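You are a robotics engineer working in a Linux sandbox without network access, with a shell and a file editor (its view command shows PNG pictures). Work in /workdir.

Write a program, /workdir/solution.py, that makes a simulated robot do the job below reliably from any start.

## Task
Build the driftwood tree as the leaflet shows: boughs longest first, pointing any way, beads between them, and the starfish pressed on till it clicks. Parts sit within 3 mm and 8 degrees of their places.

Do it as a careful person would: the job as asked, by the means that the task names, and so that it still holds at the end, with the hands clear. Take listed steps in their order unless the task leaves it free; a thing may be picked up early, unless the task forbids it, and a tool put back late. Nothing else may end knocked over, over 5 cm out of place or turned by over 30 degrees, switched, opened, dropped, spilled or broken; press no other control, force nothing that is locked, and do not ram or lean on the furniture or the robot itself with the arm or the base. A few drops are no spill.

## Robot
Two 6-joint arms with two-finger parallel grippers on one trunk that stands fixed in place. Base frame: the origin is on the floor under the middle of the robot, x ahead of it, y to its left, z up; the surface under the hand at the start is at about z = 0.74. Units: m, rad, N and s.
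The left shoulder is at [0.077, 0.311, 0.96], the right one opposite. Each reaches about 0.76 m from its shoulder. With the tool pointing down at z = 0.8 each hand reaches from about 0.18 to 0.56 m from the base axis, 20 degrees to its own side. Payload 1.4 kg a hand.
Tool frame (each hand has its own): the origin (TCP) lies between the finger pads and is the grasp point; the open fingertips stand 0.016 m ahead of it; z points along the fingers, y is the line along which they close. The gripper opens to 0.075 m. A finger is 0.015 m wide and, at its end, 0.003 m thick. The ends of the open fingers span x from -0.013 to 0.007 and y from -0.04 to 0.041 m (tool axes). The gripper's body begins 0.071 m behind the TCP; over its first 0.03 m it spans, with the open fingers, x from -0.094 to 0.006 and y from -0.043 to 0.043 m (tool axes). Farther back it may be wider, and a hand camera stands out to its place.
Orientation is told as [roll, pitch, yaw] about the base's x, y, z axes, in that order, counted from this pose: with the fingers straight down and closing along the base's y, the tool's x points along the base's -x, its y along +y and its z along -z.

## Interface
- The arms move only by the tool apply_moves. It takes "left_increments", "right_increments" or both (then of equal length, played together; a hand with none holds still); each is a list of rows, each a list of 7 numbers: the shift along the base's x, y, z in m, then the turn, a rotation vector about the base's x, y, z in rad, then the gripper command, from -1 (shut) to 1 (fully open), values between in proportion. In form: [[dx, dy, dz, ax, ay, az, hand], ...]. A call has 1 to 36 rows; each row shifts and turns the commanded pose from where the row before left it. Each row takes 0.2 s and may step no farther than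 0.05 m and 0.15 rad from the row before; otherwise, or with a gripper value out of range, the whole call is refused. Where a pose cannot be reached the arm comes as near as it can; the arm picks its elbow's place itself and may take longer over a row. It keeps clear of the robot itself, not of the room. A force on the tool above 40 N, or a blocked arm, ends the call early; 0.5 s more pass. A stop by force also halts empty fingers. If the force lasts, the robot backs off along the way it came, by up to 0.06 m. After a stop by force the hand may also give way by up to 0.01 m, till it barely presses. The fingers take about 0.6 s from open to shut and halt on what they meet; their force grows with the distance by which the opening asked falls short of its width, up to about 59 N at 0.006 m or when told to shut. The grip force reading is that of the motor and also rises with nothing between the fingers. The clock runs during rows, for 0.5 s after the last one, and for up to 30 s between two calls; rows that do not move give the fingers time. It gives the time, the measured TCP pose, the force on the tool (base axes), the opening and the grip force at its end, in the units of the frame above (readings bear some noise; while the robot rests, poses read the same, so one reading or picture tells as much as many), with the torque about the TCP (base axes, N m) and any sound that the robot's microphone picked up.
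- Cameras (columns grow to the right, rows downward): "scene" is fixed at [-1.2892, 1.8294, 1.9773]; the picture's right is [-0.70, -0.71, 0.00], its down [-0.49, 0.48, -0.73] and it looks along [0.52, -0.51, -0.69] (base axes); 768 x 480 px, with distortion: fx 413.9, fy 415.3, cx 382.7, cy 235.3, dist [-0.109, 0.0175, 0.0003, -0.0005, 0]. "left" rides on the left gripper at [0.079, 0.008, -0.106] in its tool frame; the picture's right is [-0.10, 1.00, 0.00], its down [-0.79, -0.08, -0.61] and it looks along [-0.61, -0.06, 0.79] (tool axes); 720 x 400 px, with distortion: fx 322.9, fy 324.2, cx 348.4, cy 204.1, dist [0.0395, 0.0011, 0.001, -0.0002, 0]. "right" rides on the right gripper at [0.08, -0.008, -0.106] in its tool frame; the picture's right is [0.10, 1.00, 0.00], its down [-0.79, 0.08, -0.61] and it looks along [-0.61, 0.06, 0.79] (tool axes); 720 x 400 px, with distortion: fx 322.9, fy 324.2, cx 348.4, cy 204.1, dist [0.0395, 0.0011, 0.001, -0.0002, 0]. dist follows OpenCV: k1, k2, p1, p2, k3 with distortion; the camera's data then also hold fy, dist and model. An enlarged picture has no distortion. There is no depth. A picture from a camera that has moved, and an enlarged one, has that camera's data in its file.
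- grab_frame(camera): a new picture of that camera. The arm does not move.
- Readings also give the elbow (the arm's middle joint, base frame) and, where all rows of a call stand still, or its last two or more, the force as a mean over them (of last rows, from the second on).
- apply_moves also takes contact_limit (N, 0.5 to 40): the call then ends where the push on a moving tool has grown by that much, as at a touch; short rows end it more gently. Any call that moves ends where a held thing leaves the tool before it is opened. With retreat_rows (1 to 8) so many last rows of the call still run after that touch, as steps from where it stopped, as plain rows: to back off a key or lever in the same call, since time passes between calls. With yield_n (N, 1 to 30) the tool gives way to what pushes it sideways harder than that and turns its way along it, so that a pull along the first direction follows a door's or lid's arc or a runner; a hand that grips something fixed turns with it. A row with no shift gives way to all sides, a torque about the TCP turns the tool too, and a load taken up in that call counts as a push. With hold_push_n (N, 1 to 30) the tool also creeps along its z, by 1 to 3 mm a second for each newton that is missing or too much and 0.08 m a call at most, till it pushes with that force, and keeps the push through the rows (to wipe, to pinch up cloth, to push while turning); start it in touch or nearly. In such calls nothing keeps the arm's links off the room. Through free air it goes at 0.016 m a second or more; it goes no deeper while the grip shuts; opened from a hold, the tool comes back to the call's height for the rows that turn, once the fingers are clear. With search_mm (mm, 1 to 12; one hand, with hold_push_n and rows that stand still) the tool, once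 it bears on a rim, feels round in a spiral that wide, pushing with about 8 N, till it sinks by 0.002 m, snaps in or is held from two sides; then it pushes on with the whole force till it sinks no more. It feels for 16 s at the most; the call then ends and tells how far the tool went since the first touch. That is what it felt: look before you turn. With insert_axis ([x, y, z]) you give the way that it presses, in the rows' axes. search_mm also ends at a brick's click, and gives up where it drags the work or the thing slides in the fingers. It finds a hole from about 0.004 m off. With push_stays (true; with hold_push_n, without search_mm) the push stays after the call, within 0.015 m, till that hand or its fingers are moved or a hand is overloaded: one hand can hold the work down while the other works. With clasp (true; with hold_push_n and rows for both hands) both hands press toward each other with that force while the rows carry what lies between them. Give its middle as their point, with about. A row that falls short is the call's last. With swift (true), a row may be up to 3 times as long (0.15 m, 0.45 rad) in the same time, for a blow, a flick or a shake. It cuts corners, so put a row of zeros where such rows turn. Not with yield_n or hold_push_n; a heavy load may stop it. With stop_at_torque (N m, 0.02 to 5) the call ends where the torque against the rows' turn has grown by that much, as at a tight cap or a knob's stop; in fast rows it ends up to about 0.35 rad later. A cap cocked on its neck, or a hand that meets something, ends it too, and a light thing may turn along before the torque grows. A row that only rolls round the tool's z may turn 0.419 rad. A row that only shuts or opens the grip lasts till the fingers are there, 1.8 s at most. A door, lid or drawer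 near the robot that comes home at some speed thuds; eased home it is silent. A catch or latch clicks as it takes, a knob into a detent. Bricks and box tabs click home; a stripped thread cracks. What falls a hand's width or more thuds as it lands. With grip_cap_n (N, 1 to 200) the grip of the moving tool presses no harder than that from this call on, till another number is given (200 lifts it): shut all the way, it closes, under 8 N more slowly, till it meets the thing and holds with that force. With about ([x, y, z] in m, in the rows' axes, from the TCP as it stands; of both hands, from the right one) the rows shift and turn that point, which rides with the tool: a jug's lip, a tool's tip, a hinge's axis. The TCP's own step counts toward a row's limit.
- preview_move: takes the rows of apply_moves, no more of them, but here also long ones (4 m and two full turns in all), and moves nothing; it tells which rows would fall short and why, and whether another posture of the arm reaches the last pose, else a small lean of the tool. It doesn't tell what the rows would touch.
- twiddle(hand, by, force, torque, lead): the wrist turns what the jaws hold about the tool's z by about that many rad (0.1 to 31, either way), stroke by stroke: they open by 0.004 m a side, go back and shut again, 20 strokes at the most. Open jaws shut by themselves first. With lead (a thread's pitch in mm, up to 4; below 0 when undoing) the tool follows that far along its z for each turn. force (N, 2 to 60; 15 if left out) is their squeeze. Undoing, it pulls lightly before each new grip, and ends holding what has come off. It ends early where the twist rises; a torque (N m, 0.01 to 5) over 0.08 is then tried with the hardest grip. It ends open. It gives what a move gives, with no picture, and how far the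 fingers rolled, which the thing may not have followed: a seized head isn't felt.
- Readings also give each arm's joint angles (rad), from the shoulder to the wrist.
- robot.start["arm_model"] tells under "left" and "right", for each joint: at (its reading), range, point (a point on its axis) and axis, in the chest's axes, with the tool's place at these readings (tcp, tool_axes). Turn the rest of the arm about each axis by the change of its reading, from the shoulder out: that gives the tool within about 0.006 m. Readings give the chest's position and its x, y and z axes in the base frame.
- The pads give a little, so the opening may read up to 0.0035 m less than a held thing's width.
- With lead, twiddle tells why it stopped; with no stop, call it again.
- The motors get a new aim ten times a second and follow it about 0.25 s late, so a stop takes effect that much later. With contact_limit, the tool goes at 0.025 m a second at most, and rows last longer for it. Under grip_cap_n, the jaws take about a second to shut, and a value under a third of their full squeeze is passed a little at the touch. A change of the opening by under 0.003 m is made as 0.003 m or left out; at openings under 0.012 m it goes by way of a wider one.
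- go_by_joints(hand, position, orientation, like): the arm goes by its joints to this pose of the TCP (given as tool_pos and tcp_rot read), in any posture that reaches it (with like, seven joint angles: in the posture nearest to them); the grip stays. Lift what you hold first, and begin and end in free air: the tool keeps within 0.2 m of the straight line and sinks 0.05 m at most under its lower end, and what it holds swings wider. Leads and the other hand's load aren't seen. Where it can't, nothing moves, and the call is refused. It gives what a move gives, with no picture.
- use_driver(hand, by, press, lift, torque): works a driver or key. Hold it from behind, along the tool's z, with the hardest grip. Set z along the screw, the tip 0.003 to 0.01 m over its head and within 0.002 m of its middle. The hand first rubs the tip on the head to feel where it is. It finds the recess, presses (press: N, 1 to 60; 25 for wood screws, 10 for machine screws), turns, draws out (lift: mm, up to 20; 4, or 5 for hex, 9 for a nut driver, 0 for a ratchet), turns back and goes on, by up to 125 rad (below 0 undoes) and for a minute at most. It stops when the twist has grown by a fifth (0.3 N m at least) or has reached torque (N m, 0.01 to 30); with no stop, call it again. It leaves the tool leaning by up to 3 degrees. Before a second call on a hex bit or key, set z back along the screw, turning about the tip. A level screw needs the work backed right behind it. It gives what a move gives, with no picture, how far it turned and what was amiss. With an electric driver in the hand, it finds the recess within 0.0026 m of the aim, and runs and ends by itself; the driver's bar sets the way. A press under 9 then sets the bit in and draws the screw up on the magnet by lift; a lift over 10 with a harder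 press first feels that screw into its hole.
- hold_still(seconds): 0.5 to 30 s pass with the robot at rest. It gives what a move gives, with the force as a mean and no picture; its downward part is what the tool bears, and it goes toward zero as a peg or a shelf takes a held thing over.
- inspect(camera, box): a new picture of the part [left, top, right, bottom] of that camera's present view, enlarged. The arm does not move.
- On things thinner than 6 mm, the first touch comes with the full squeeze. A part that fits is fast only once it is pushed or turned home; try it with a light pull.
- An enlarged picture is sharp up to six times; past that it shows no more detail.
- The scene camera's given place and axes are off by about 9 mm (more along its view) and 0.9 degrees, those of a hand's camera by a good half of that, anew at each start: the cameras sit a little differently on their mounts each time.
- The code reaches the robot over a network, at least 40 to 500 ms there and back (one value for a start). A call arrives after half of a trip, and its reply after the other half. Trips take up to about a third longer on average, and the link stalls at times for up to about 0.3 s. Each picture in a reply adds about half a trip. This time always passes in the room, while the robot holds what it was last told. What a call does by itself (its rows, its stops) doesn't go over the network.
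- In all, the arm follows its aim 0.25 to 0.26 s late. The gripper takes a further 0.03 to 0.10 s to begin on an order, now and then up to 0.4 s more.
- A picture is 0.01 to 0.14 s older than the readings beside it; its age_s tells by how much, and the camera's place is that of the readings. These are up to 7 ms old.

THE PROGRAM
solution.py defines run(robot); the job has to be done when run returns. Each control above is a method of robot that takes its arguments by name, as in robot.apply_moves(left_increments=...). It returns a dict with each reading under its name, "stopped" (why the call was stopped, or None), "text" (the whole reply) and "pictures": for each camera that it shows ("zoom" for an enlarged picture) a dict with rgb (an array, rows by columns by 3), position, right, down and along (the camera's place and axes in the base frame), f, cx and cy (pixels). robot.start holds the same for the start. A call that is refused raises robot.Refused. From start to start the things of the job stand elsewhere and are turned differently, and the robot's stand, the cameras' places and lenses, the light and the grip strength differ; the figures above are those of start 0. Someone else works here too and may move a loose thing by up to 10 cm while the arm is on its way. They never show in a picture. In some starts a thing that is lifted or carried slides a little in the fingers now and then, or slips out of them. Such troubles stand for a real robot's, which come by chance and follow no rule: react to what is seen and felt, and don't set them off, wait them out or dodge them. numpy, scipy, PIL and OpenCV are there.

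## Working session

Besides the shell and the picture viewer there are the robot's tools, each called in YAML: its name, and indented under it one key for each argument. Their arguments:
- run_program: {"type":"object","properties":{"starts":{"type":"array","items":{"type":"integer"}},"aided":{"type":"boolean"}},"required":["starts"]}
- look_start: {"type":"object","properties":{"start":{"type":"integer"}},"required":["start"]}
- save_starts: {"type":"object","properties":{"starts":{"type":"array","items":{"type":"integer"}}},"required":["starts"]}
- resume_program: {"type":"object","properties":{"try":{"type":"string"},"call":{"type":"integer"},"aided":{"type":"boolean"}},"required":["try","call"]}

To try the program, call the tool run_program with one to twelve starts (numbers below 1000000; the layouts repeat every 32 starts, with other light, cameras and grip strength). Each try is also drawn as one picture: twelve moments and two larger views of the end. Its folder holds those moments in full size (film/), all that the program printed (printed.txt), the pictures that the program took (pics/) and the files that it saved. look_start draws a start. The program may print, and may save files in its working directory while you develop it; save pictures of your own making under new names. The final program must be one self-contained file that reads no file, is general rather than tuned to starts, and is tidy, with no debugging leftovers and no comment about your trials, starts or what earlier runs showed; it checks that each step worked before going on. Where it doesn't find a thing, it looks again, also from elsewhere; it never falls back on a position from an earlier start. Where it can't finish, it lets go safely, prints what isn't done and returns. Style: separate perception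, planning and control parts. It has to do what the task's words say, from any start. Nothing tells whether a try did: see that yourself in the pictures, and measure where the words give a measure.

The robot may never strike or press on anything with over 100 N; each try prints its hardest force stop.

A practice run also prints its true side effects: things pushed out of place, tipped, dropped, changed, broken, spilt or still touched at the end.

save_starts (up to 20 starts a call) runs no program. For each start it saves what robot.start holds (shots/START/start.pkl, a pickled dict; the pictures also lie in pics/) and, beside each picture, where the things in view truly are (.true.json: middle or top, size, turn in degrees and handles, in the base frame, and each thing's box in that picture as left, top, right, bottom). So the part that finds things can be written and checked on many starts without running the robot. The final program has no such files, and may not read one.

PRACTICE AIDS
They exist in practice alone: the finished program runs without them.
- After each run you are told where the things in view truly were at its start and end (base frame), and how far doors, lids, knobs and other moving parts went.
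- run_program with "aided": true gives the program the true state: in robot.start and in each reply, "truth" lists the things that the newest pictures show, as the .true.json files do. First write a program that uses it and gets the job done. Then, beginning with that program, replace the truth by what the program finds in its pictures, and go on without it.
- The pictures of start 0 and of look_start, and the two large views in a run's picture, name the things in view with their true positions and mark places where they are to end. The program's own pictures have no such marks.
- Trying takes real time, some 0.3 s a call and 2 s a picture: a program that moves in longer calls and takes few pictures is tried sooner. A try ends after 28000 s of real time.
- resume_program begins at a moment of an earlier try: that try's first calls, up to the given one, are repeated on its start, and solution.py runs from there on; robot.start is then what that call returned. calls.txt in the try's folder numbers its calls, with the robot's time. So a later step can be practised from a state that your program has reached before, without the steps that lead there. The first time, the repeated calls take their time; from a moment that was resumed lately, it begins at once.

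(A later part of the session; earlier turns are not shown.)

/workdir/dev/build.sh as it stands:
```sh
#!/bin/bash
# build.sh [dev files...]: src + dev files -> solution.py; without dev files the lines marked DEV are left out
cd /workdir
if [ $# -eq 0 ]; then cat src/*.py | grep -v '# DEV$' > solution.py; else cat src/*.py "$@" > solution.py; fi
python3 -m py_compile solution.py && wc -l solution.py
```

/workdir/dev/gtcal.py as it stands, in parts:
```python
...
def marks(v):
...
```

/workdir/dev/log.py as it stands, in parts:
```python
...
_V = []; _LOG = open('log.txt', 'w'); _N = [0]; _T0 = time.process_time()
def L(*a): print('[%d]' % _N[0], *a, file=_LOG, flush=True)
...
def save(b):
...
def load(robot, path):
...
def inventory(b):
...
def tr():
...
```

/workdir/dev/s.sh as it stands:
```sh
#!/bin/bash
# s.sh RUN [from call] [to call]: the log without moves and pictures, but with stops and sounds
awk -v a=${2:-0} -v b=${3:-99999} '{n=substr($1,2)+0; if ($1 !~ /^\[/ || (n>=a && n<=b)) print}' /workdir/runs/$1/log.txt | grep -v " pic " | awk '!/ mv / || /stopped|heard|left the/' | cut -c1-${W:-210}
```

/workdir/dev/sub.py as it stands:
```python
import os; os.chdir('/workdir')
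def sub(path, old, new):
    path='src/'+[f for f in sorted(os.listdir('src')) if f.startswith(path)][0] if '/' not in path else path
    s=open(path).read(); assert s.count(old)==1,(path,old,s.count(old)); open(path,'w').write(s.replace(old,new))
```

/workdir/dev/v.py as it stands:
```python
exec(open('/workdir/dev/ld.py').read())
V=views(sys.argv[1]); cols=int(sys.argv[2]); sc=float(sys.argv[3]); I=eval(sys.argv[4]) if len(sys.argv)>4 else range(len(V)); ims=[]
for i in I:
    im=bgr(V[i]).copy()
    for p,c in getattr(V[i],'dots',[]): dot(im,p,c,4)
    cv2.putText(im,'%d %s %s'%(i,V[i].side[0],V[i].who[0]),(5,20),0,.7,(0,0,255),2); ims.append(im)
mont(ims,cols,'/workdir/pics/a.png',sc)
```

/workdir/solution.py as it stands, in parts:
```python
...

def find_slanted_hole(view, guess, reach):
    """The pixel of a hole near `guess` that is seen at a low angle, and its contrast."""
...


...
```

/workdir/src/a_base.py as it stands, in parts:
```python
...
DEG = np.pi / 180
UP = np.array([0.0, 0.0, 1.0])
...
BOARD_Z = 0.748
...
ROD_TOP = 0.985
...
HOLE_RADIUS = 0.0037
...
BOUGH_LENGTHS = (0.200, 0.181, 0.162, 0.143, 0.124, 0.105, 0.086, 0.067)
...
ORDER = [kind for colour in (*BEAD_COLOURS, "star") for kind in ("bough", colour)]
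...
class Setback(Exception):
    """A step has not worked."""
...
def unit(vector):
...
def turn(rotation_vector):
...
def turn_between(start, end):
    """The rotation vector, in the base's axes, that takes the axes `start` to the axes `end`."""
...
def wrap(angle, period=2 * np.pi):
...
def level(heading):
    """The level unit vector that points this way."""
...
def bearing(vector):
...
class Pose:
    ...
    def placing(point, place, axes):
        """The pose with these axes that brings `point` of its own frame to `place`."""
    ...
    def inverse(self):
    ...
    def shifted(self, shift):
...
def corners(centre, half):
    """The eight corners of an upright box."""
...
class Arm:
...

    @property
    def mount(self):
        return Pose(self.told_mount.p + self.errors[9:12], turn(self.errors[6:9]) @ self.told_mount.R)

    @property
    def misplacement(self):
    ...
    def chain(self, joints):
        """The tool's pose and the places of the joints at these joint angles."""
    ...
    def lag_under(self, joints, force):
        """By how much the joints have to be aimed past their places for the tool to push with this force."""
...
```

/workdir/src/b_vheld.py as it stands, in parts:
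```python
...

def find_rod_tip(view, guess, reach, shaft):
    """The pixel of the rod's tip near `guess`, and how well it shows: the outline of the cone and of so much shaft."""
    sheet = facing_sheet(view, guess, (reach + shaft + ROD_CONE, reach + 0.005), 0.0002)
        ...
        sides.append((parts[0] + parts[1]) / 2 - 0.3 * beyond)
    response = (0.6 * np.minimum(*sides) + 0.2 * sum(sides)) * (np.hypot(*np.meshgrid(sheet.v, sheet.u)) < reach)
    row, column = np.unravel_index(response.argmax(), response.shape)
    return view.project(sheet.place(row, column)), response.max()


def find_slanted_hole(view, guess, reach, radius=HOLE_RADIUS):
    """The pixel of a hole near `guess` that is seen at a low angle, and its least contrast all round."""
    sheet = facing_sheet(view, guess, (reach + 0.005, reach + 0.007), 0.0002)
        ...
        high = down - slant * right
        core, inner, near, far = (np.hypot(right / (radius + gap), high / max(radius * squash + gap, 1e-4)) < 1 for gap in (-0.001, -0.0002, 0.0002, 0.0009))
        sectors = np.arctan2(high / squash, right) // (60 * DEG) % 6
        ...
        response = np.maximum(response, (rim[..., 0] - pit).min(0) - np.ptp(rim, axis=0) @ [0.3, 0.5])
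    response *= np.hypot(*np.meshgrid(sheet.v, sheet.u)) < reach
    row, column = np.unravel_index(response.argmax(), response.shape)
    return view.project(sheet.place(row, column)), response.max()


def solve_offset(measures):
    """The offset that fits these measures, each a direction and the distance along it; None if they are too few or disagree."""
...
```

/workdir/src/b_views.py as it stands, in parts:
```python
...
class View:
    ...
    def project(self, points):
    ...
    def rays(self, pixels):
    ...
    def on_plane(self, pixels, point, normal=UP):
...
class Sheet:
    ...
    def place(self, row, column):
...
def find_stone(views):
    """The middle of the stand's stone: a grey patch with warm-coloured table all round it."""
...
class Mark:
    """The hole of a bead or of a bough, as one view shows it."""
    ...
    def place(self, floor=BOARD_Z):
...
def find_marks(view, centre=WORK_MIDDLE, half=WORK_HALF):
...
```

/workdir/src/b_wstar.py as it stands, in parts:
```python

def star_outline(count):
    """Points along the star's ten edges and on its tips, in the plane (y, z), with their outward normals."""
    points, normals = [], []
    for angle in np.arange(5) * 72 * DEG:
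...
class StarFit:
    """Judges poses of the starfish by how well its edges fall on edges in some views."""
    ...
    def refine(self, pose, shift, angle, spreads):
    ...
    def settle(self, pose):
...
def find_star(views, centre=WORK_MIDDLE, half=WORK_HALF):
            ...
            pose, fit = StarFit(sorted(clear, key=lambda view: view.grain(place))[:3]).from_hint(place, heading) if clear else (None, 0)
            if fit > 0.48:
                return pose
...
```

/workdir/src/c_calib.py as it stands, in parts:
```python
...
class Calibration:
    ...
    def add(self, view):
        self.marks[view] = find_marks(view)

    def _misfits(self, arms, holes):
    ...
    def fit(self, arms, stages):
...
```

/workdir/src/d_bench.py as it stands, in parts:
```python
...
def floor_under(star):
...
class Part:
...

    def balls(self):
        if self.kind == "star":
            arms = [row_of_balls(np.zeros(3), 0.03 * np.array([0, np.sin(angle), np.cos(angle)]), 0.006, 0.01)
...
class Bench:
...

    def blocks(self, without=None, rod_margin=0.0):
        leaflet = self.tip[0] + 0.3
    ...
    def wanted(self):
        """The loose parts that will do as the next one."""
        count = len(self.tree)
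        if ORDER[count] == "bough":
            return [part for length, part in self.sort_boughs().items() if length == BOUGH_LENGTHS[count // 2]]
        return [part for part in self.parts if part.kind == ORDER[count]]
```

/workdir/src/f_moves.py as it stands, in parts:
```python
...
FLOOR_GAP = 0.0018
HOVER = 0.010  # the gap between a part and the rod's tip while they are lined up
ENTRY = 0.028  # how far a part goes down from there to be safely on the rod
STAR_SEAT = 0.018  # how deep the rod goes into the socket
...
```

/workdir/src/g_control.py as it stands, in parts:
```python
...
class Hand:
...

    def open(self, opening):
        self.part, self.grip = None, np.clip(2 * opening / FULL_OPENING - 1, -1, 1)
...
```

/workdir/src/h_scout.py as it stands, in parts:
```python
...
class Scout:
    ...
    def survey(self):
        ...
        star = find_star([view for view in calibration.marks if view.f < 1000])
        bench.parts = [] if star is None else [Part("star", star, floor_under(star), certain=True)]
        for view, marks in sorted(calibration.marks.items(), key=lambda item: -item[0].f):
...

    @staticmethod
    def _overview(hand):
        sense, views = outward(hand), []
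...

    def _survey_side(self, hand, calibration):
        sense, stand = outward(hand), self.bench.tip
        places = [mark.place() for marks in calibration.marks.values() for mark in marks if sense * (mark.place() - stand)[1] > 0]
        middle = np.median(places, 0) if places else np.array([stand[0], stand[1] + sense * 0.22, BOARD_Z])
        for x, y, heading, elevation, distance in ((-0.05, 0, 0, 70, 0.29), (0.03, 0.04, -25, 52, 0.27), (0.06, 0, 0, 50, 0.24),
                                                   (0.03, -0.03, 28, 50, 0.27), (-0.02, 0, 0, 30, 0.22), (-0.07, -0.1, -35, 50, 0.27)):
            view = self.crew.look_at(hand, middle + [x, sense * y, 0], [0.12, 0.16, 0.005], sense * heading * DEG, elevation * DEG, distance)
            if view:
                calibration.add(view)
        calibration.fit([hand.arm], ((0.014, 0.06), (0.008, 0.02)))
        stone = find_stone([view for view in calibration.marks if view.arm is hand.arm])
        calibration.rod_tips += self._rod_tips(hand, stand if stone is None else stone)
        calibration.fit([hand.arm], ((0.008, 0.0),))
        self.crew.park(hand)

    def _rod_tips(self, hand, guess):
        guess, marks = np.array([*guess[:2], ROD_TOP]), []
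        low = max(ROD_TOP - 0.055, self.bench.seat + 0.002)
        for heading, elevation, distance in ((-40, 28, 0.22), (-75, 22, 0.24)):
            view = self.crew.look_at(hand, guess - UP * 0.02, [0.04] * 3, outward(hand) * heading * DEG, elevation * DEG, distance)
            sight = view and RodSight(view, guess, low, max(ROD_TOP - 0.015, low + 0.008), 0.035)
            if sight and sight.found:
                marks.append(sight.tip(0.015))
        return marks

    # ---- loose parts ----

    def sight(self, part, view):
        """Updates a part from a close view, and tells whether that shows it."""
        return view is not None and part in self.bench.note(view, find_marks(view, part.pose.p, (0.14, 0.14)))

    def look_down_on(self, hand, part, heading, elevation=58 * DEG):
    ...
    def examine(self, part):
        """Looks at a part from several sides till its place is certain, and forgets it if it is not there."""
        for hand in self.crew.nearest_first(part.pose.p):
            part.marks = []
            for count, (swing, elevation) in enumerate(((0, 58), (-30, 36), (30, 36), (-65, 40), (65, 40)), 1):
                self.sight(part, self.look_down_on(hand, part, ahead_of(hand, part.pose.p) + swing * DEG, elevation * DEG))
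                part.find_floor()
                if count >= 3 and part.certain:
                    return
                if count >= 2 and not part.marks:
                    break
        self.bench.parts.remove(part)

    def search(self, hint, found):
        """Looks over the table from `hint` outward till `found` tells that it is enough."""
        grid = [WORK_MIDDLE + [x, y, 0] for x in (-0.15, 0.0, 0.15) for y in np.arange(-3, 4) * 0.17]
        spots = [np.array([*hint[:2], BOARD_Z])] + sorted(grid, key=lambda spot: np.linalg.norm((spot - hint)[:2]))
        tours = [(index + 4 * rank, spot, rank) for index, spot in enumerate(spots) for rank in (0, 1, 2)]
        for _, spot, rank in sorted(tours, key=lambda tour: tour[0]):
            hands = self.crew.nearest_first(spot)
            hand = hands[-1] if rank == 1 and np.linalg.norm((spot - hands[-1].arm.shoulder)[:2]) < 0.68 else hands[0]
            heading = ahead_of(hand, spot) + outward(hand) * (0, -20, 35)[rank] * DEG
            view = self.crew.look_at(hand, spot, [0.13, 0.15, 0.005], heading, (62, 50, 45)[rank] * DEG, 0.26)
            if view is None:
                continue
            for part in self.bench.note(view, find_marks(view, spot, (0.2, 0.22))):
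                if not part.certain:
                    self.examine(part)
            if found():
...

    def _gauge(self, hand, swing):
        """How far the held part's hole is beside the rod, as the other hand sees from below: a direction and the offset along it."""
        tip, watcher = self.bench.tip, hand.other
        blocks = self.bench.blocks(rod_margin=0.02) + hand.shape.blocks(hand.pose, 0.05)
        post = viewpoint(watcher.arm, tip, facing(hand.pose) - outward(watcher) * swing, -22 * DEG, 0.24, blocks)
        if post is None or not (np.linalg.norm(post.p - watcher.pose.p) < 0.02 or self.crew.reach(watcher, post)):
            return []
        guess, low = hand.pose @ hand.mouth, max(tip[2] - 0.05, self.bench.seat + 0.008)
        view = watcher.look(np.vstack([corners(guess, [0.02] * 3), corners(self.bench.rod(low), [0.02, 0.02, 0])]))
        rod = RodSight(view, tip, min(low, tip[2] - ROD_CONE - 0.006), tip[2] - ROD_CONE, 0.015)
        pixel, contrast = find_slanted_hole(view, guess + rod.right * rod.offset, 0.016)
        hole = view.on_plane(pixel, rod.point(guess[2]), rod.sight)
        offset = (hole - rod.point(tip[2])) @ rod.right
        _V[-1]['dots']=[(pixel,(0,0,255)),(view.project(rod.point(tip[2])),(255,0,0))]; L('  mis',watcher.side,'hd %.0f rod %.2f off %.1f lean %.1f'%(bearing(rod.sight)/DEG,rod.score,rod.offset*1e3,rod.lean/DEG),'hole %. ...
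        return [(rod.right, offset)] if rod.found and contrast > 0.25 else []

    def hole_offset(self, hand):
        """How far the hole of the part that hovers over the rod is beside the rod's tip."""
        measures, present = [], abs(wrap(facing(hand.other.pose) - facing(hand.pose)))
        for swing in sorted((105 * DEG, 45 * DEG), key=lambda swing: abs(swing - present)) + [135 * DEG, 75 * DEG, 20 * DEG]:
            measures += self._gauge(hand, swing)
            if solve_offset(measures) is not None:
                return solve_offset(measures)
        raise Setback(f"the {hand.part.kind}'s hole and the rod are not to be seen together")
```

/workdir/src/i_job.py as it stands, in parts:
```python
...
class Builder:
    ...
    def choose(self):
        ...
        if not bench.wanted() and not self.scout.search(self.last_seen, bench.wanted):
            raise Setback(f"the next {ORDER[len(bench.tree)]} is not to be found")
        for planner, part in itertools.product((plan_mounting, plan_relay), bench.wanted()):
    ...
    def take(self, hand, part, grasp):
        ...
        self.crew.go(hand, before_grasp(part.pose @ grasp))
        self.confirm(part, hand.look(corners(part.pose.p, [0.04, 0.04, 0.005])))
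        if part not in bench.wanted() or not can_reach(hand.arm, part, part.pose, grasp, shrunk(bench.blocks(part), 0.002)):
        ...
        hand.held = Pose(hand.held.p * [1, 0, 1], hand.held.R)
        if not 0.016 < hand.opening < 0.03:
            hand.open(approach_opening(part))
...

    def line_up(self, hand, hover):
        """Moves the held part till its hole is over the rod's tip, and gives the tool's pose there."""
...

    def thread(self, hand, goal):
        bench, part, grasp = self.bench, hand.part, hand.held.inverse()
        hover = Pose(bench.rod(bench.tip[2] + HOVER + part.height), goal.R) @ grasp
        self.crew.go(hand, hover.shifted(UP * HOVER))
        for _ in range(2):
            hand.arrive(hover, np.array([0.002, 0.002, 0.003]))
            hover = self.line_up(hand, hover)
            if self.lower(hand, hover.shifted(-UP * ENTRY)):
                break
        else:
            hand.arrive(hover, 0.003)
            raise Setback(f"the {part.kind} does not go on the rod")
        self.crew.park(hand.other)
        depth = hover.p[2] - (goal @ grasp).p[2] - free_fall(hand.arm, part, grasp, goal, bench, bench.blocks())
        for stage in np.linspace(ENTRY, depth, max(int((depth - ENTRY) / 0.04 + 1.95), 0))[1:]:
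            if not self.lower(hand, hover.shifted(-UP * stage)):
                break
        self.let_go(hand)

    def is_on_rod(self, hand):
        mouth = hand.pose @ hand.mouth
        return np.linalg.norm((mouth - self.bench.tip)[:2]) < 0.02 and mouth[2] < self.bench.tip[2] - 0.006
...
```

View /workdir/pics/a.png

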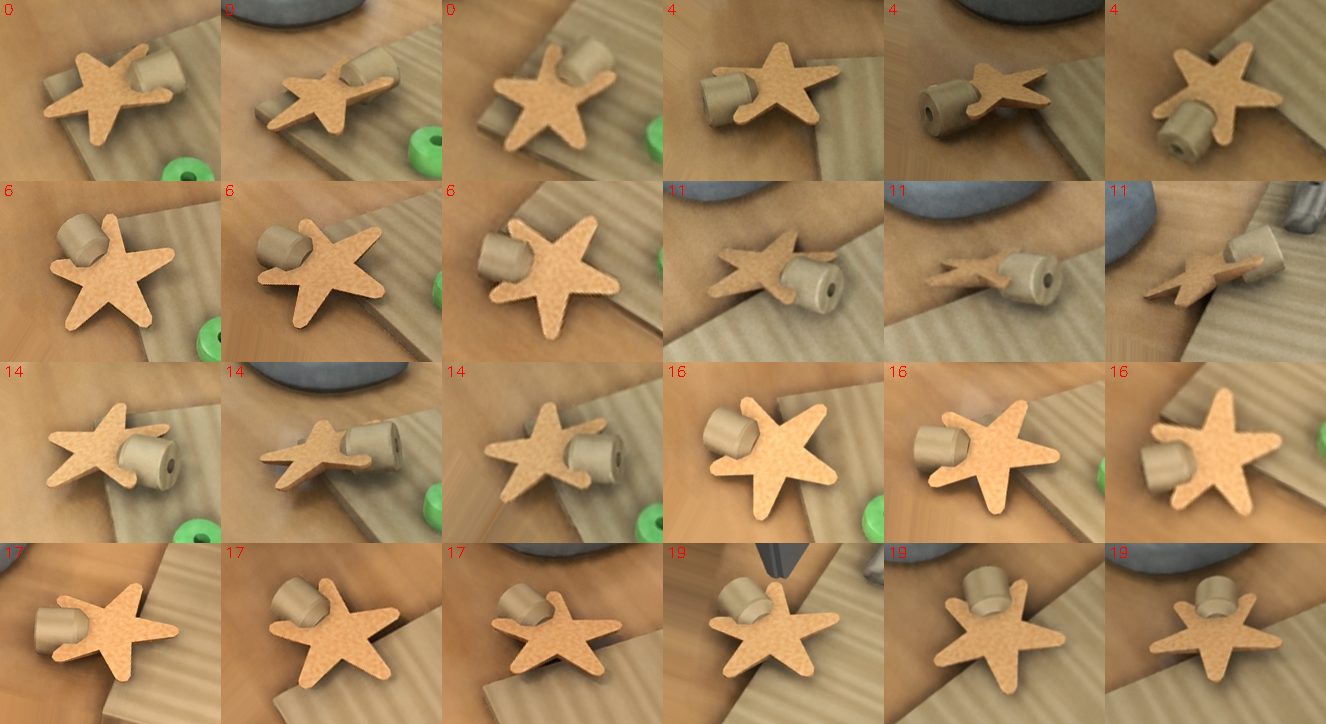

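```bash
cd /workdir; python3 - <<'E'
exec(open('/workdir/dev/sub.py').read())
s=open('src/h_scout.py').read()
i=s.index('    def _survey_side'); j=s.index('    # ---- loose parts ----')
s=s[:i]+'''    def _survey_side(self, hand, calibration):
        sense, bench = outward(hand), self.bench
        places = [mark.place() for marks in calibration.marks.values() for mark in marks]
        own, opposite = (np.median([place for place in places if way * (place - bench.tip)[1] > 0]
                                   or [np.array([bench.tip[0], bench.tip[1] + way * 0.22, BOARD_Z])], 0) for way in (sense, -sense))
        for x, y, heading, elevation, distance in ((-0.05, 0, 0, 70, 0.29), (0.03, 0.04, -25, 52, 0.27), (0.06, 0, 0, 50, 0.24),
                                                   (0.03, -0.03, 28, 50, 0.27), (-0.02, 0, 0, 30, 0.22), (-0.07, -0.1, -35, 50, 0.27)):
            calibration.add(self.crew.look_at(hand, own + [x, sense * y, 0], [0.12, 0.16, 0.005], sense * heading * DEG, elevation * DEG, distance))
        calibration.fit([hand.arm], ((0.014, 0.06), (0.008, 0.02)))
        stone = find_stone([view for view in calibration.marks if view.arm is hand.arm])
        if stone is not None:
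            bench.tip = np.array([*stone[:2], ROD_TOP])
        target = opposite + [-0.03, sense * 0.04, 0]
        for elevation, distance in ((52, 0.27), (32, 0.22)):
            calibration.add(self.crew.look_at(hand, target, [0.11, 0.13, 0.005], ahead_of(hand, target), elevation * DEG, distance))
        for swing, elevation in ((-45, 22), (-30, -22), (25, -22)):
            view = self.crew.look_at(hand, bench.tip, [0.045] * 3, ahead_of(hand, bench.tip) + sense * swing * DEG, elevation * DEG, 0.24)
            pixel = view and find_rod_tip(view, bench.tip, 0.035, 0.025)
            if pixel is not None:
                calibration.rod_tips.append(Mark(view, pixel, "rod"))
        calibration.fit([hand.arm], ((0.01, 0.03), (0.008, 0.0)))
        self.crew.park(hand)

'''+s[j:]
i=s.index('    def _gauge')
s=s[:i]+'''    def _gauge(self, hand, swing):
        """A view of the rod's tip and of the hole over it, taken from below by the other hand, and what it measures:
        directions, and how far along them the hole is from where it is thought to be."""
        tip, watcher = self.bench.tip, hand.other
        blocks = self.bench.blocks(rod_margin=0.02) + hand.shape.blocks(hand.pose, 0.05)
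        post = viewpoint(watcher.arm, tip, facing(hand.pose) - outward(watcher) * swing, -22 * DEG, 0.24, blocks)
        if post is None or not (np.linalg.norm(post.p - watcher.pose.p) < 0.02 or self.crew.reach(watcher, post)):
            return None, []
        way = hand.pose @ hand.mouth - tip
        view = watcher.look(np.vstack([corners(tip, [0.025] * 3), corners(hand.pose @ hand.held.p, [hand.part.height] * 3)]))
        tip_pixel = find_rod_tip(view, tip, 0.02, np.clip(tip[2] - self.bench.seat - 0.02, 0.006, 0.02))
        if tip_pixel is None:
            return view, []
        seen_tip = view.on_plane(tip_pixel, tip, view.rays(tip_pixel))
        pixel = find_slanted_hole(view, seen_tip + way, 0.016)
        if pixel is None:
            return view, []
        right = unit(np.cross(view.rays(pixel), UP))
        measures = [(axis, axis @ (view.camera.p - seen_tip - way)) for axis in (right, 0.6 * np.cross(right, view.rays(pixel)))]
        _V[-1]['dots']=[(pixel,(0,0,255)),(tip_pixel,(255,0,0))]; L('  gauge',watcher.side,'hd %.0f'%(bearing(view.rays(pixel))/DEG),'tip off',((seen_tip-tip)*1e3).round(1),'way',(way*1e3).round(1),'m %.1f %.1f'%(measures[0][1]*1e3,measures[1][1]*1e3/.6))  # DEV
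        return view, measures

    def gauge(self, hand):
        """Learns from two sides where the hole of the part that hovers over the rod is."""
        views, measures, present = [], [], abs(wrap(facing(hand.other.pose) - facing(hand.pose)))
        for swing in sorted((105 * DEG, 45 * DEG), key=lambda swing: abs(swing - present)) + [135 * DEG, 75 * DEG, 20 * DEG]:
            view, new = self._gauge(hand, swing)
            for earlier, other in zip(views, measures):
                error = solve_offset(other + new)
                if error is not None:
                    hand.held = hand.held.shifted(error @ hand.pose.R)
                    return earlier, view
            views.append(view)
            measures.append(new)
        raise Setback(f"the {hand.part.kind}'s hole and the rod are not to be seen together")
'''
open('src/h_scout.py','w').write(s)
sub('h_','''Part("star", star, floor_under(star), certain=True)]''','''Part("star", star, floor_under(star))]''')
sub('h_','''        return view is not None and part in self.bench.note(view, find_marks(view, part.pose.p, (0.14, 0.14)))
''','''        if view is not None and part.kind == "star":
            return part.refit(view)
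        return view is not None and part in self.bench.note(view, find_marks(view, part.pose.p, (0.14, 0.14)))
''')
sub('h_','''        for hand in self.crew.nearest_first(part.pose.p):
            part.marks = []
            for count, (swing, elevation) in enumerate(((0, 58), (-30, 36), (30, 36), (-65, 40), (65, 40)), 1):
                self.sight(part, self.look_down_on(hand, part, ahead_of(hand, part.pose.p) + swing * DEG, elevation * DEG))
                part.find_floor()
                if count >= 3 and part.certain:
                    return
                if count >= 2 and not part.marks:
                    break
        self.bench.parts.remove(part)
''','''        for hand in self.crew.nearest_first(part.pose.p):
            views = (self.look_down_on(hand, part, ahead_of(hand, part.pose.p) + swing * DEG, elevation * DEG)
                     for swing, elevation in ((0, 58), (-30, 36), (30, 36), (-65, 40), (65, 40)))
            (self._place_star if part.kind == "star" else self._place_hole)(part, views)
            if part.certain:
                return
        self.bench.parts.remove(part)

    @staticmethod
    def _place_star(part, views):
        pose = find_star(list(itertools.islice(filter(None, views), 3)), part.pose.p, (0.07, 0.07))
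        part.certain = pose is not None
        if part.certain:
            part.pose, part.floor = pose, floor_under(pose)

    def _place_hole(self, part, views):
        part.marks = []
        for count, view in enumerate(views, 1):
            self.sight(part, view)
            part.find_floor()
            if count >= 3 and part.certain or count >= 2 and not part.marks:
                return
''')
sub('h_','''            for part in self.bench.note(view, find_marks(view, spot, (0.2, 0.22))):
                if not part.certain:
''','''            shown = self.bench.note(view, find_marks(view, spot, (0.2, 0.22)))
            star = find_star([view], spot, (0.2, 0.22)) if self.bench.next_kind == "star" else None
            if star is not None:
                shown.append(Part("star", star, floor_under(star)))
                self.bench.parts.append(shown[-1])
            for part in shown:
                if not part.certain:
''')
sub('d_','''    def balls(self):
        if self.kind == "star":''','''    def refit(self, view):
        """Updates the starfish's pose from a close view and the one before, and tells whether this view shows it."""
        self.marks = self.marks[-1:] + [Mark(view, view.project(self.pose.p), self.kind)]
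        pose = StarFit([mark.view for mark in self.marks]).settle(self.pose)[0]
        shown = StarFit([view]).refine(pose, 0.001, 2 * DEG, [0.0008] * 3)[1] > STAR_SHOWN
        L('  refit', (pose.p - self.pose.p) * 1e3, (turn_between(self.pose.R, pose.R) / DEG).round(1), StarFit([view]).refine(pose, 0.001, 2 * DEG, [0.0008] * 3)[1])  # DEV
        if shown:
            self.pose = pose
        return shown

    def balls(self):
        if self.kind == "star":''')
sub('d_','''    def blocks(self, without=None''','''    @property
    def next_kind(self):
        return ORDER[len(self.tree)]

    def blocks(self, without=None''')
sub('d_','''        count = len(self.tree)
        if ORDER[count] == "bough":
            return [part for length, part in self.sort_boughs().items() if length == BOUGH_LENGTHS[count // 2]]
        return [part for part in self.parts if part.kind == ORDER[count]]''','''        if self.next_kind == "bough":
            return [part for length, part in self.sort_boughs().items() if length == BOUGH_LENGTHS[len(self.tree) // 2]]
        return [part for part in self.parts if part.kind == self.next_kind]''')
sub('b_ws','if fit > 0.48:','if fit > STAR_SHOWN:')
sub('b_ws','''

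def star_outline''','''

STAR_SHOWN = 0.48  # the least score of a fit that is to be trusted


def star_outline''')
sub('c_','''        self.marks[view] = find_marks(view)
''','''        if view is not None:
            self.marks[view] = find_marks(view)
''')
sub('b_vh','''"""The pixel of the rod's tip near `guess`, and how well it shows: the outline of the cone and of so much shaft."""''','''"""The pixel of the rod's tip near `guess`, by the outline of its cone and of so much of its shaft; or None."""''')
sub('b_vh','''    response = (0.6 * np.minimum(*sides) + 0.2 * sum(sides)) * (np.hypot(*np.meshgrid(sheet.v, sheet.u)) < reach)
    row, column = np.unravel_index(response.argmax(), response.shape)
    return view.project(sheet.place(row, column)), response.max()
''','''    return best_pixel(view, sheet, 0.6 * np.minimum(*sides) + 0.2 * sum(sides), reach, 0.3)
''')
sub('b_vh','''    response *= np.hypot(*np.meshgrid(sheet.v, sheet.u)) < reach
    row, column = np.unravel_index(response.argmax(), response.shape)
    return view.project(sheet.place(row, column)), response.max()
''','''    return best_pixel(view, sheet, response, reach, 0.11)
''')
sub('b_vh','''that is seen at a low angle, and its least contrast all round."""''','''that is seen at a low angle: a dark oval in an even face; or None."""''')
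sub('b_vh','''def find_rod_tip''','''def best_pixel(view, sheet, response, reach, threshold):
    """Where a response is highest within `reach` of the sheet's middle; None if it stays under the threshold."""
    response = response * (np.hypot(*np.meshgrid(sheet.v, sheet.u)) < reach)
    'L' in globals() and L('    score %.2f / %.2f' % (response.max(), threshold))  # DEV
    if response.max() < threshold:
        return None
    return view.project(sheet.place(*np.unravel_index(response.argmax(), response.shape)))


def find_rod_tip''')
sub('b_vh','guess, reach, radius=HOLE_RADIUS):','guess, reach):')
sub('b_vh','right / (radius + gap), high / max(radius * squash + gap, 1e-4)','right / (HOLE_RADIUS + gap), high / max(HOLE_RADIUS * squash + gap, 1e-4)')
sub('g_','''    def open(self, opening):''','''    def bear_down(self, anchor, before, after):
        """Goes from one downward push to another. The joints give way under it, so they are aimed past their places,
        and what the tool has strayed sideways or turned from the reading `anchor` is taken up."""
        aims = [self.arm.chain(self.joints + self.arm.lag_under(self.joints, -UP * force))[0] for force in (before, after)]
        step = np.r_[aims[1].p - aims[0].p + (anchor.p - self.reading.p) * [1, 1, 0],
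                     turn_between(aims[0].R, aims[1].R) + turn_between(self.reading.R, anchor.R)]
        count = int(abs(after - before)) + 1
        return self.play([step / count] * count + [STILL] * 2)

    def open(self, opening):''')
s=open('src/i_job.py').read()
i=s.index('    def line_up'); j=s.index('    @staticmethod\n    def lower')
s=s[:i]+'''    def line_up(self, hand, axes):
        """Moves the held part till its hole is just over the rod's tip. Gives the tool's pose at which the two would meet."""
        tip = self.bench.tip
        for attempt in range(6):
            views = self.scout.gauge(hand)
            offset = hand.pose @ hand.mouth - tip
            L('offset', offset * 1e3); tr()  # DEV
            meeting = Pose.placing(hand.mouth, tip, axes)
            if np.linalg.norm(offset[:2]) < 0.0013 + 0.0002 * attempt and 0.002 < offset[2] < 2 * HOVER:
                return meeting
            hand.arrive(meeting.shifted(UP * HOVER), np.array([0.0007, 0.0007, 0.004]), 2)
        raise Setback(f"the {hand.part.kind} cannot be lined up with the rod")

'''+s[j:]
i=s.index('    def thread'); j=s.index('    def is_on_rod')
s=s[:i]+'''    def thread(self, hand, goal):
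        bench, part, grasp = self.bench, hand.part, hand.held.inverse()
        meeting = Pose.placing(hand.mouth, bench.tip, (goal @ grasp).R)
        fall = free_fall(hand.arm, part, grasp, goal, bench, bench.blocks())
        self.crew.go(hand, meeting.shifted(UP * 3 * HOVER))
        for _ in range(2):
            hand.arrive(meeting.shifted(UP * 1.5 * HOVER), np.array([0.002, 0.002, 0.004]), 2)
            meeting = self.line_up(hand, meeting.R)
            if self.lower(hand, meeting.shifted(-UP * ENTRY)):
                break
        else:
            hand.arrive(meeting.shifted(UP * 2 * HOVER), 0.004)
            raise Setback(f"the {part.kind} does not go on the rod")
        self.crew.park(hand.other)
        depth = bench.tip[2] - (goal.p[2] - part.height) - fall
        for stage in np.linspace(ENTRY, depth, max(int((depth - ENTRY) / 0.04 + 1.95), 0))[1:]:
            if not self.lower(hand, meeting.shifted(-UP * stage)):
                break
        self.let_go(hand)

'''+s[j:]
s=s.replace('{ORDER[len(bench.tree)]}','{bench.next_kind}')
s=s.replace('hand.look(corners(part.pose.p, [0.04, 0.04, 0.005]))','hand.look(corners(part.pose.p, [0.045, 0.045, 0.008]))')
s=s.replace('if not 0.016 < hand.opening < 0.03:','if not 0.016 < hand.opening < (0.042 if part.kind == "star" else 0.03):')
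open('src/i_job.py','w').write(s)
sub('f_','ENTRY = 0.028  # how far a part goes down from there to be safely on the rod','ENTRY = 0.018  # how far a part goes down from the tip to be safely on the rod')
sub('f_','HOVER = 0.010','HOVER = 0.011')
E
cat > dev/e14.py <<'E'

def dev_run(robot):
    b=Builder(robot); b.scout.survey(); b.bench.sort_boughs(); inventory(b); [L(a.side,(a.errors[:6]/DEG).round(1),(a.errors[12:]*1e3).round(1)) for a in b.crew.arms]; save(b)
E
dev/build.sh dev/e14.py dev/log.py
```

```text
1880 solution.py
```

run_program:
  starts: [0,4]
  aided: true

```text
start 0: the program ran to its end; ended at 148 s after 66 calls; force stops 0; side effects: none; picture: runs/023_start0/film.png
truly, at the start (base frame, m): driftwood bough middle [0.532, -0.185, 0.755], turned 5.0 degrees; teal glass bead middle [0.513, 0.291, 0.754], turned -92.0 degrees; driftwood bough middle [0.524, 0.464, 0.755], turned -4.0 degrees; teal glass bead middle [0.454, -0.132, 0.754], turned -87.0 degrees; driftwood bough middle [0.547, 0.348, 0.755], turned -1.0 degrees; teal glass bead middle [0.432, 0.41, 0.754], turned -92.0 degrees; driftwood bough middle [0.562, -0.068, 0.755], turned 5.0 degrees; green glass bead middle [0.441, -0.075, 0.754], turned -87.0 degrees; driftwood bough middle [0.574, -0.125, 0.755], turned 1.0 degrees; green glass bead middle [0.426, 0.352, 0.754], turned -92.0 degrees; driftwood bough middle [0.577, 0.404, 0.755], turned -1.0 degrees; white glass bead middle [0.487, 0.408, 0.754], turned -92.0 degrees; driftwood bough middle [0.585, -0.009, 0.755], turned 5.0 degrees; white glass bead middle [0.459, 0.289, 0.754], turned -12.0 degrees; driftwood bough middle [0.59, 0.288, 0.755], turned -4.0 degrees; starfish topper middle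 [0.43, -0.014, 0.756], turned -100.0 degrees
truly, at the end (base frame, m): driftwood bough middle [0.532, -0.185, 0.755], turned 5.0 degrees; driftwood bough middle [0.524, 0.464, 0.755], turned -4.0 degrees; teal glass bead middle [0.454, -0.132, 0.754], turned -87.0 degrees; driftwood bough middle [0.547, 0.348, 0.755], turned -1.0 degrees; teal glass bead middle [0.432, 0.41, 0.754], turned -92.0 degrees; driftwood bough middle [0.562, -0.068, 0.755], turned 5.0 degrees; green glass bead middle [0.441, -0.075, 0.754], turned -87.0 degrees; driftwood bough middle [0.574, -0.125, 0.755], turned 1.0 degrees; green glass bead middle [0.426, 0.352, 0.754], turned -92.0 degrees; driftwood bough middle [0.577, 0.404, 0.755], turned -1.0 degrees; white glass bead middle [0.487, 0.408, 0.754], turned -92.0 degrees; driftwood bough middle [0.585, -0.009, 0.755], turned 5.0 degrees; driftwood bough middle [0.59, 0.288, 0.755], turned -4.0 degrees; starfish topper middle [0.43, -0.014, 0.756], turned -100.0 degrees; left driftwood board middle [0.521, 0.377, 0.744], turned -92.0 degrees; stone tree stand middle [0.508, 0.145, 0.862], turned -90.0 degrees

start 4: the program ran to its end; ended at 167 s after 66 calls; force stops 0; side effects: none; picture: runs/023_start4/film.png
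truly, at the start (base frame, m): driftwood bough middle [0.481, -0.242, 0.755], turned -4.0 degrees; teal glass bead middle [0.443, 0.245, 0.754], turned -117.0 degrees; driftwood bough middle [0.469, 0.421, 0.755], turned -4.0 degrees; teal glass bead middle [0.405, -0.183, 0.754], turned 31.0 degrees; driftwood bough middle [0.492, 0.305, 0.755], turned -1.0 degrees; teal glass bead middle [0.365, 0.36, 0.754], turned -136.0 degrees; driftwood bough middle [0.529, -0.132, 0.755], turned -4.0 degrees; green glass bead middle [0.409, -0.118, 0.754], turned -96.0 degrees; driftwood bough middle [0.532, -0.19, 0.755], turned -8.0 degrees; green glass bead middle [0.371, 0.309, 0.754], turned -92.0 degrees; driftwood bough middle [0.522, 0.362, 0.755], turned -1.0 degrees; white glass bead middle [0.432, 0.365, 0.754], turned -92.0 degrees; driftwood bough middle [0.562, -0.077, 0.755], turned -4.0 degrees; white glass bead middle [0.393, 0.251, 0.754], turned -92.0 degrees; driftwood bough middle [0.535, 0.245, 0.755], turned -4.0 degrees; starfish topper middle [0.364, -0.046, 0.751], turned 98.0 degrees
truly, at the end (base frame, m): driftwood bough middle [0.481, -0.242, 0.755], turned -4.0 degrees; teal glass bead middle [0.443, 0.245, 0.754], turned -117.0 degrees; driftwood bough middle [0.469, 0.421, 0.755], turned -4.0 degrees; teal glass bead middle [0.405, -0.183, 0.754], turned 31.0 degrees; driftwood bough middle [0.492, 0.305, 0.755], turned -1.0 degrees; teal glass bead middle [0.365, 0.36, 0.754], turned -136.0 degrees; driftwood bough middle [0.529, -0.132, 0.755], turned -4.0 degrees; green glass bead middle [0.409, -0.118, 0.754], turned -96.0 degrees; driftwood bough middle [0.532, -0.19, 0.755], turned -8.0 degrees; green glass bead middle [0.395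, 0.347, 0.754], turned -83.0 degrees; driftwood bough middle [0.522, 0.362, 0.755], turned -1.0 degrees; white glass bead middle [0.432, 0.365, 0.754], turned -92.0 degrees; driftwood bough middle [0.562, -0.077, 0.755], turned -4.0 degrees; white glass bead middle [0.393, 0.251, 0.754], turned -92.0 degrees; driftwood bough middle [0.535, 0.245, 0.755], turned -4.0 degrees; starfish topper middle [0.364, -0.046, 0.751], turned 98.0 degrees
```

```bash
cd /workdir; for r in 023_start0 023_start4; do W=130 dev/s.sh $r; done; python3 dev/v.py 023_start4 4 0.5 "list(range(16,22))+list(range(27,32))"
```

```text
[38]     score 0.56 / 0.30
[40]     score 0.56 / 0.30
[42]     score 0.54 / 0.30
[61]     score 0.49 / 0.30
[63]     score 0.58 / 0.30
[65]     score 0.56 / 0.30
[66] tip [0.5041 0.1445 0.9851]
[66]    star [ 0.4234 -0.0137  0.7579] 159 floor 0.7480 0 0.030 []
[66]    green [0.4223 0.3503 0.76  ] 0 floor 0.7480 9 0.030 []
[66]    teal [0.4283 0.4081 0.76  ] 0 floor 0.7480 9 0.030 []
[66]    white [0.455 0.288 0.76 ] 0 floor 0.7480 12 0.030 []
[66]    white [0.4832 0.4061 0.76  ] 0 floor 0.7480 9 0.030 []
[66]    teal [0.5092 0.2888 0.76  ] 0 floor 0.7480 12 0.030 []
[66]    bough [0.5206 0.4625 0.762 ] -6 floor 0.7480 9 0.181 [173. 174. 185. 177. 177.]
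[66]    bough [0.5858 0.2866 0.762 ] -7 floor 0.7480 9 0.067 [61. 74. 63. 72. 67. 72. 63. 74. 65. 72.]
[66]    green [ 0.4371 -0.0748  0.76  ] 0 floor 0.7480 12 0.030 []
[66]    teal [ 0.4503 -0.1321  0.76  ] 0 floor 0.7480 12 0.030 []
[66]    bough [ 0.5281 -0.1859  0.762 ] 4 floor 0.7480 10 0.200 [193. 196. 195. 195. 196. 195.]
[66]    bough [ 0.5577 -0.0685  0.762 ] 5 floor 0.7480 11 0.143 [137. 147. 141. 150. 141. 144. 141. 150. 141. 147. 141. 147. 141.]
[66]    bough [ 0.5698 -0.1253  0.762 ] -0 floor 0.7480 11 0.124 [103. 131. 123. 132. 123. 127. 123. 128. 123. 129. 121.]
[66]    bough [ 0.5801 -0.0089  0.762 ] 2 floor 0.7480 4 0.086 [ 83.  93.  83. 103.  83.  93.  83.  90.]
[66]    bough [0.5433 0.3458 0.762 ] -3 floor 0.7480 11 0.162 [163. 169. 155. 162. 161. 166. 157. 161. 161. 155. 176.]
[66]    bough [0.5735 0.4024 0.762 ] -2 floor 0.7480 8 0.105 [ 95. 110.  99. 100. 105.]
[66] left [-0.1 -0.7  1.7  2.3  0.2  2.3] [  1.8   7.6  -5.4  -2.5  -3.3   4.8  12.2  -1.1  -0.7   3.1 -10.4]
[66] right [ 0.3  0.2 -0.4 -1.5  0.9 -0.2] [ -7.1   6.4   0.   -1.2  -0.5  -1.4 -12.2   1.1   0.5  -0.5  -7.2]
[66] saved 66
[66] cpu 24.762542769
[38]     score 0.58 / 0.30
[40]     score 0.49 / 0.30
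[42]     score 0.47 / 0.30
[61]     score 0.48 / 0.30
[63]     score 0.49 / 0.30
[65]     score 0.43 / 0.30
[66] tip [0.4566 0.0955 0.9851]
[66]    star [ 0.3626 -0.0448  0.753 ] 140 floor 0.7400 0 0.030 []
[66]    teal [0.3632 0.3606 0.76  ] 0 floor 0.7480 7 0.030 []
[66]    white [0.3908 0.2507 0.76  ] 0 floor 0.7480 11 0.030 []
[66]    green [0.3936 0.3486 0.76  ] 0 floor 0.7480 3 0.030 []
[66]    white [0.4311 0.3657 0.76  ] 0 floor 0.7480 10 0.030 []
[66]    teal [0.4409 0.2444 0.76  ] 0 floor 0.7480 12 0.030 []
[66]    bough [0.4692 0.4226 0.762 ] -6 floor 0.7480 11 0.181 [177. 176. 186. 179. 184. 179. 180. 175. 186. 173. 173. 179. 186.]
[66]    bough [0.5335 0.2447 0.762 ] -6 floor 0.7480 11 0.067 [63. 76. 63. 74. 67. 74. 63. 75. 65. 75. 65. 73.]
[66]    teal [ 0.4026 -0.184   0.76  ] 0 floor 0.7480 10 0.030 []
[66]    green [ 0.4067 -0.1187  0.76  ] 0 floor 0.7480 12 0.030 []
[66]    bough [ 0.4789 -0.2443  0.762 ] -6 floor 0.7480 11 0.200 [197. 202. 197. 197. 197. 195. 201. 197. 203. 195.]
[66]    bough [ 0.5277 -0.1325  0.762 ] -5 floor 0.7480 12 0.143 [151. 143. 153. 143. 148. 145. 147. 145. 149. 143.]
[66]    bough [ 0.5304 -0.1909  0.762 ] -10 floor 0.7480 10 0.124 [123. 133. 128.]
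[66]    bough [ 0.5601 -0.0771  0.762 ] -8 floor 0.7480 11 0.086 [ 85.  97.  85.  99.  85.  91.  83. 107.  85.  89.  87.  94.  83.
[66]    bough [0.491  0.3047 0.762 ] -3 floor 0.7480 11 0.162 [161. 166. 159. 163. 163. 165. 163. 159. 163. 155. 179. 161. 164. 15
[66]    green [0.3691 0.3096 0.76  ] 0 floor 0.7480 5 0.030 []
[66]    bough [0.5221 0.3617 0.762 ] -3 floor 0.7480 8 0.105 [ 99. 113. 101. 103. 112.  95. 111.]
[66] left [-0.3  0.4  0.5  2.5 -1.2 -1.3] [ -4.7   6.9   2.    1.4  -6.9   1.5  10.6   0.5  -0.1   7.5 -17.1]
[66] right [ 0.   0.7 -0.6 -1.  -0.3 -1.7] [ -4.4   7.1   3.9   2.1  -1.3   1.1 -10.6  -0.5   2.8  -8.2 -14.8]
[66] saved 66
[66] cpu 26.493946785000002
```

```bash
cd /workdir
cat > dev/fake.py <<'E'

def fake_tree(b):
    for k in range(15):
        p=Part(ORDER[k],None,length=BOUGH_LENGTHS[k//2] if k%2==0 else .03); p.pose=Pose(b.bench.rod(b.bench.seat+p.height),turn(UP*(-.4+.8*(k%3==0)))); b.bench.tree.append(p)
def st():
    for t in _V[-1]['truth'] or []:
        if 'star' in t['name'] or 'stand' in t['name']: L('   truth',t['name'][:5],t['centre'],t['yaw'],t['tilt'])
def pose_s(p): return '%s z%s x%s'%(p.p.round(4),p.R[:,2].round(3),p.R[:,0].round(2))
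E
cat > dev/e15.py <<'E'

def dev_run(robot):
    b=load(robot,'/workdir/runs/023_start0/state_66.pkl'); fake_tree(b); bench=b.bench
    part,plan=b.choose(); L('plan',pose_s(part.pose),part.floor,plan.arm.side,plan.on_rod,pose_s(plan.grasp)); st()
    hand=b.crew.hand_of(plan.arm); b.take(hand,part,plan.grasp); L('held',pose_s(hand.pose@hand.held),hand.opening); hand.look(); st()
    if not plan.on_rod: return
    meeting=Pose.placing(hand.mouth,bench.tip,(plan.goal@hand.held.inverse()).R)
    b.crew.go(hand,meeting.shifted(UP*3*HOVER)); hand.arrive(meeting.shifted(UP*1.5*HOVER),np.array([0.002,0.002,0.004]),2)
    L('held',pose_s(hand.pose@hand.held),(hand.joints/DEG).round()); hand.look(); st()
    meeting=b.line_up(hand,meeting.R); st(); save(b)
    w=hand.other
    def peek(): w.look(corners(bench.tip+UP*.02,[.05]*3)); L('   mouth',((hand.pose@hand.mouth-bench.tip)*1e3).round(1),'rot',(turn_between(meeting.R,hand.pose.R)/DEG).round(1)); st()
    for z in (0.004,0.01,0.016,0.02):
        hand.move(meeting.shifted(-UP*z),pace=GENTLE/2); peek()
    anchor=hand.reading; f=0
    for g in (3,6,9,12,15,18,21,24,27,30):
        ok=hand.bear_down(anchor,f,g); f=g; txt=hand.reply['text']; L('push',g); peek()
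        if not ok or 'click' in txt: break
    hand.bear_down(anchor,f,0); peek()
    hand.open(0.056); peek(); hand.move(hand.pose.shifted(-level(facing(hand.pose))*.05)); w.look(corners(bench.tip+UP*.02,[.05]*3)); st()
E
dev/build.sh dev/fake.py dev/e15.py dev/log.py
```

```text
1905 solution.py
```

resume_program:
  try: "023_start0"
  call: 66
  aided: true

```text
start 0: the program ran to its end; ended at 191 s after 21 calls; force stops 0; side effects: tree star is still touched; picture: runs/024_start0/film.png
truly, at the start (base frame, m): driftwood bough middle [0.532, -0.185, 0.755], turned 5.0 degrees; teal glass bead middle [0.513, 0.291, 0.754], turned -92.0 degrees; driftwood bough middle [0.524, 0.464, 0.755], turned -4.0 degrees; teal glass bead middle [0.454, -0.132, 0.754], turned -87.0 degrees; driftwood bough middle [0.547, 0.348, 0.755], turned -1.0 degrees; teal glass bead middle [0.432, 0.41, 0.754], turned -92.0 degrees; driftwood bough middle [0.562, -0.068, 0.755], turned 5.0 degrees; green glass bead middle [0.441, -0.075, 0.754], turned -87.0 degrees; driftwood bough middle [0.574, -0.125, 0.755], turned 1.0 degrees; green glass bead middle [0.426, 0.352, 0.754], turned -92.0 degrees; driftwood bough middle [0.577, 0.404, 0.755], turned -1.0 degrees; white glass bead middle [0.487, 0.408, 0.754], turned -92.0 degrees; driftwood bough middle [0.585, -0.009, 0.755], turned 5.0 degrees; white glass bead middle [0.459, 0.289, 0.754], turned -12.0 degrees; driftwood bough middle [0.59, 0.288, 0.755], turned -4.0 degrees; starfish topper middle [0.43, -0.014, 0.756], turned -100.0 degrees
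truly, at the end (base frame, m): driftwood bough middle [0.532, -0.185, 0.755], turned 5.0 degrees; driftwood bough middle [0.524, 0.464, 0.755], turned -4.0 degrees; teal glass bead middle [0.454, -0.132, 0.754], turned -87.0 degrees; driftwood bough middle [0.547, 0.348, 0.755], turned -1.0 degrees; teal glass bead middle [0.432, 0.41, 0.754], turned -92.0 degrees; driftwood bough middle [0.562, -0.068, 0.755], turned 5.0 degrees; green glass bead middle [0.441, -0.075, 0.754], turned -87.0 degrees; driftwood bough middle [0.574, -0.125, 0.755], turned 1.0 degrees; green glass bead middle [0.426, 0.352, 0.754], turned -92.0 degrees; driftwood bough middle [0.577, 0.404, 0.755], turned -1.0 degrees; white glass bead middle [0.487, 0.408, 0.754], turned -92.0 degrees; driftwood bough middle [0.585, -0.009, 0.755], turned 5.0 degrees; driftwood bough middle [0.59, 0.288, 0.755], turned -4.0 degrees; starfish topper middle [0.426, -0.017, 0.804], turned -99.0 degrees; right driftwood board middle [0.528, -0.099, 0.744], turned -87.0 degrees; stone tree stand middle [0.508, 0.145, 0.862], turned -90.0 degrees
```

```bash
cd /workdir; cut -c1-200 runs/024_start0/log.txt | tail -32; python3 dev/v.py 024_start0 3 0.6
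```

```text
[67]  mv r 25 _travel/reach/look_at d [ 150.   359.6 -193.1] p [0.4182, -0.0176, 0.8359] F [-1.4, -0.6, 0.1] w 0.075 0.1
[68]  pic 0 r look_at/look_down_on/_place_star
[69]  mv r 14 _travel/reach/look_at d [-24.3   2.4 -14.2] p [0.3934, -0.0133, 0.8175] F [-0.5, -0.1, -0.1] w 0.075 0.0
[70]  pic 1 r look_at/look_down_on/_place_star
[71]  mv r 17 _travel/reach/look_at d [ 14.8 -32.3   4.5] p [0.4079, -0.0447, 0.8227] F [0.0, -0.5, 0.1] w 0.075 0.1
[72]  pic 2 r look_at/look_down_on/_place_star
[72] plan [ 0.4235 -0.0127  0.7555] z[-0.94   0.183 -0.288] x[-0.27  0.11  0.96] 0.748 right False [ 0.011  0.    -0.008] z[-1.  0.  0.] x[0. 0. 1.]
[72]    truth starf [0.43, -0.014, 0.756] -100.0 105
[73]  mv r 2 open/take/dev_run/run d [0. 0. 0.] p [0.4084, -0.0443, 0.8235] F [0.8, 0.9, 0.1] w 0.0559 0.1
[74]  mv r 20 _travel/reach/look_at d [14.7 37.2  7.4] p [0.4239, -0.0089, 0.8332] F [-0.2, -1.3, 0.2] w 0.0559 0.1
[75]  pic 3 r look_at/look_down_on/take
[75]   refit [-0.4882 -1.5303  0.7229] [-4.1  1.1  2.9] 0.6347005559923898
[76]  mv r 9 _travel/reach/go d [-5.5 -5.9 -6. ] p [0.419, -0.0141, 0.8273] F [-1.0, -0.6, -1.2] w 0.0559 0.2
[77]  pic 4 r take/dev_run/run
[77]   refit [ 0.9373 -0.2687 -0.9884] [-1.1  1.  -0.6] 0.6347429969692756
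[78]  mv r 12 arrive/take d [ 15.1  -3.  -40.4] p [0.4331, -0.0157, 0.7886] F [0.6, 0.6, 0.4] w 0.0559 0.0
[79]  mv r 4 arrive/take d [ 0.9 -1.5 -1.6] p [0.4328, -0.0171, 0.7852] F [-0.5, 0.0, 0.0] w 0.0559 0.1
[80]  mv r 4 arrive/take d [ 1.2 -0.1  1.8] p [0.4342, -0.0178, 0.7839] F [1.0, 1.2, -0.4] w 0.0559 0.0
[81]  mv r 4 arrive/take d [-0.2  0.7  3.1] p [0.4332, -0.0182, 0.7844] F [0.6, 0.9, -0.5] w 0.0559 0.0
[82]  mv r 8 arrive/take d [  0.8   1.1 -17.3] p [0.4352, -0.016, 0.7747] F [-0.5, -1.3, 0.2] w 0.0559 0.1
[83]  mv r 6 arrive/take d [-1.2 -1.1 -7.6] p [0.4355, -0.0161, 0.7694] F [0.1, -0.3, 1.3] w 0.0559 0.1
[84]  mv r 4 arrive/take d [-1.5 -1.  -2.3] p [0.4355, -0.016, 0.7694] F [0.3, -0.8, 2.3] w 0.0559 0.1
[85]  mv r 2 close_on/take/dev_run/run d [0. 0. 0.] p [0.436, -0.0163, 0.7698] F [-2.7, -2.0, 2.7] w 0.0361 58.2
[86]  mv r 14 take/dev_run d [ 0.2 -0.2 59.7] p [0.4305, -0.0195, 0.8164] F [0.4, 0.2, -0.3] w 0.0361 57.2
[86] held [ 0.4182 -0.017   0.8019] z[-0.961  0.116 -0.25 ] x[-0.22  0.21  0.95] 0.0361
[87]  pic 5 r dev_run/run/<module>
[87]    truth starf [0.426, -0.017, 0.803] -99.0 97
[87] cpu 1.77096748
```

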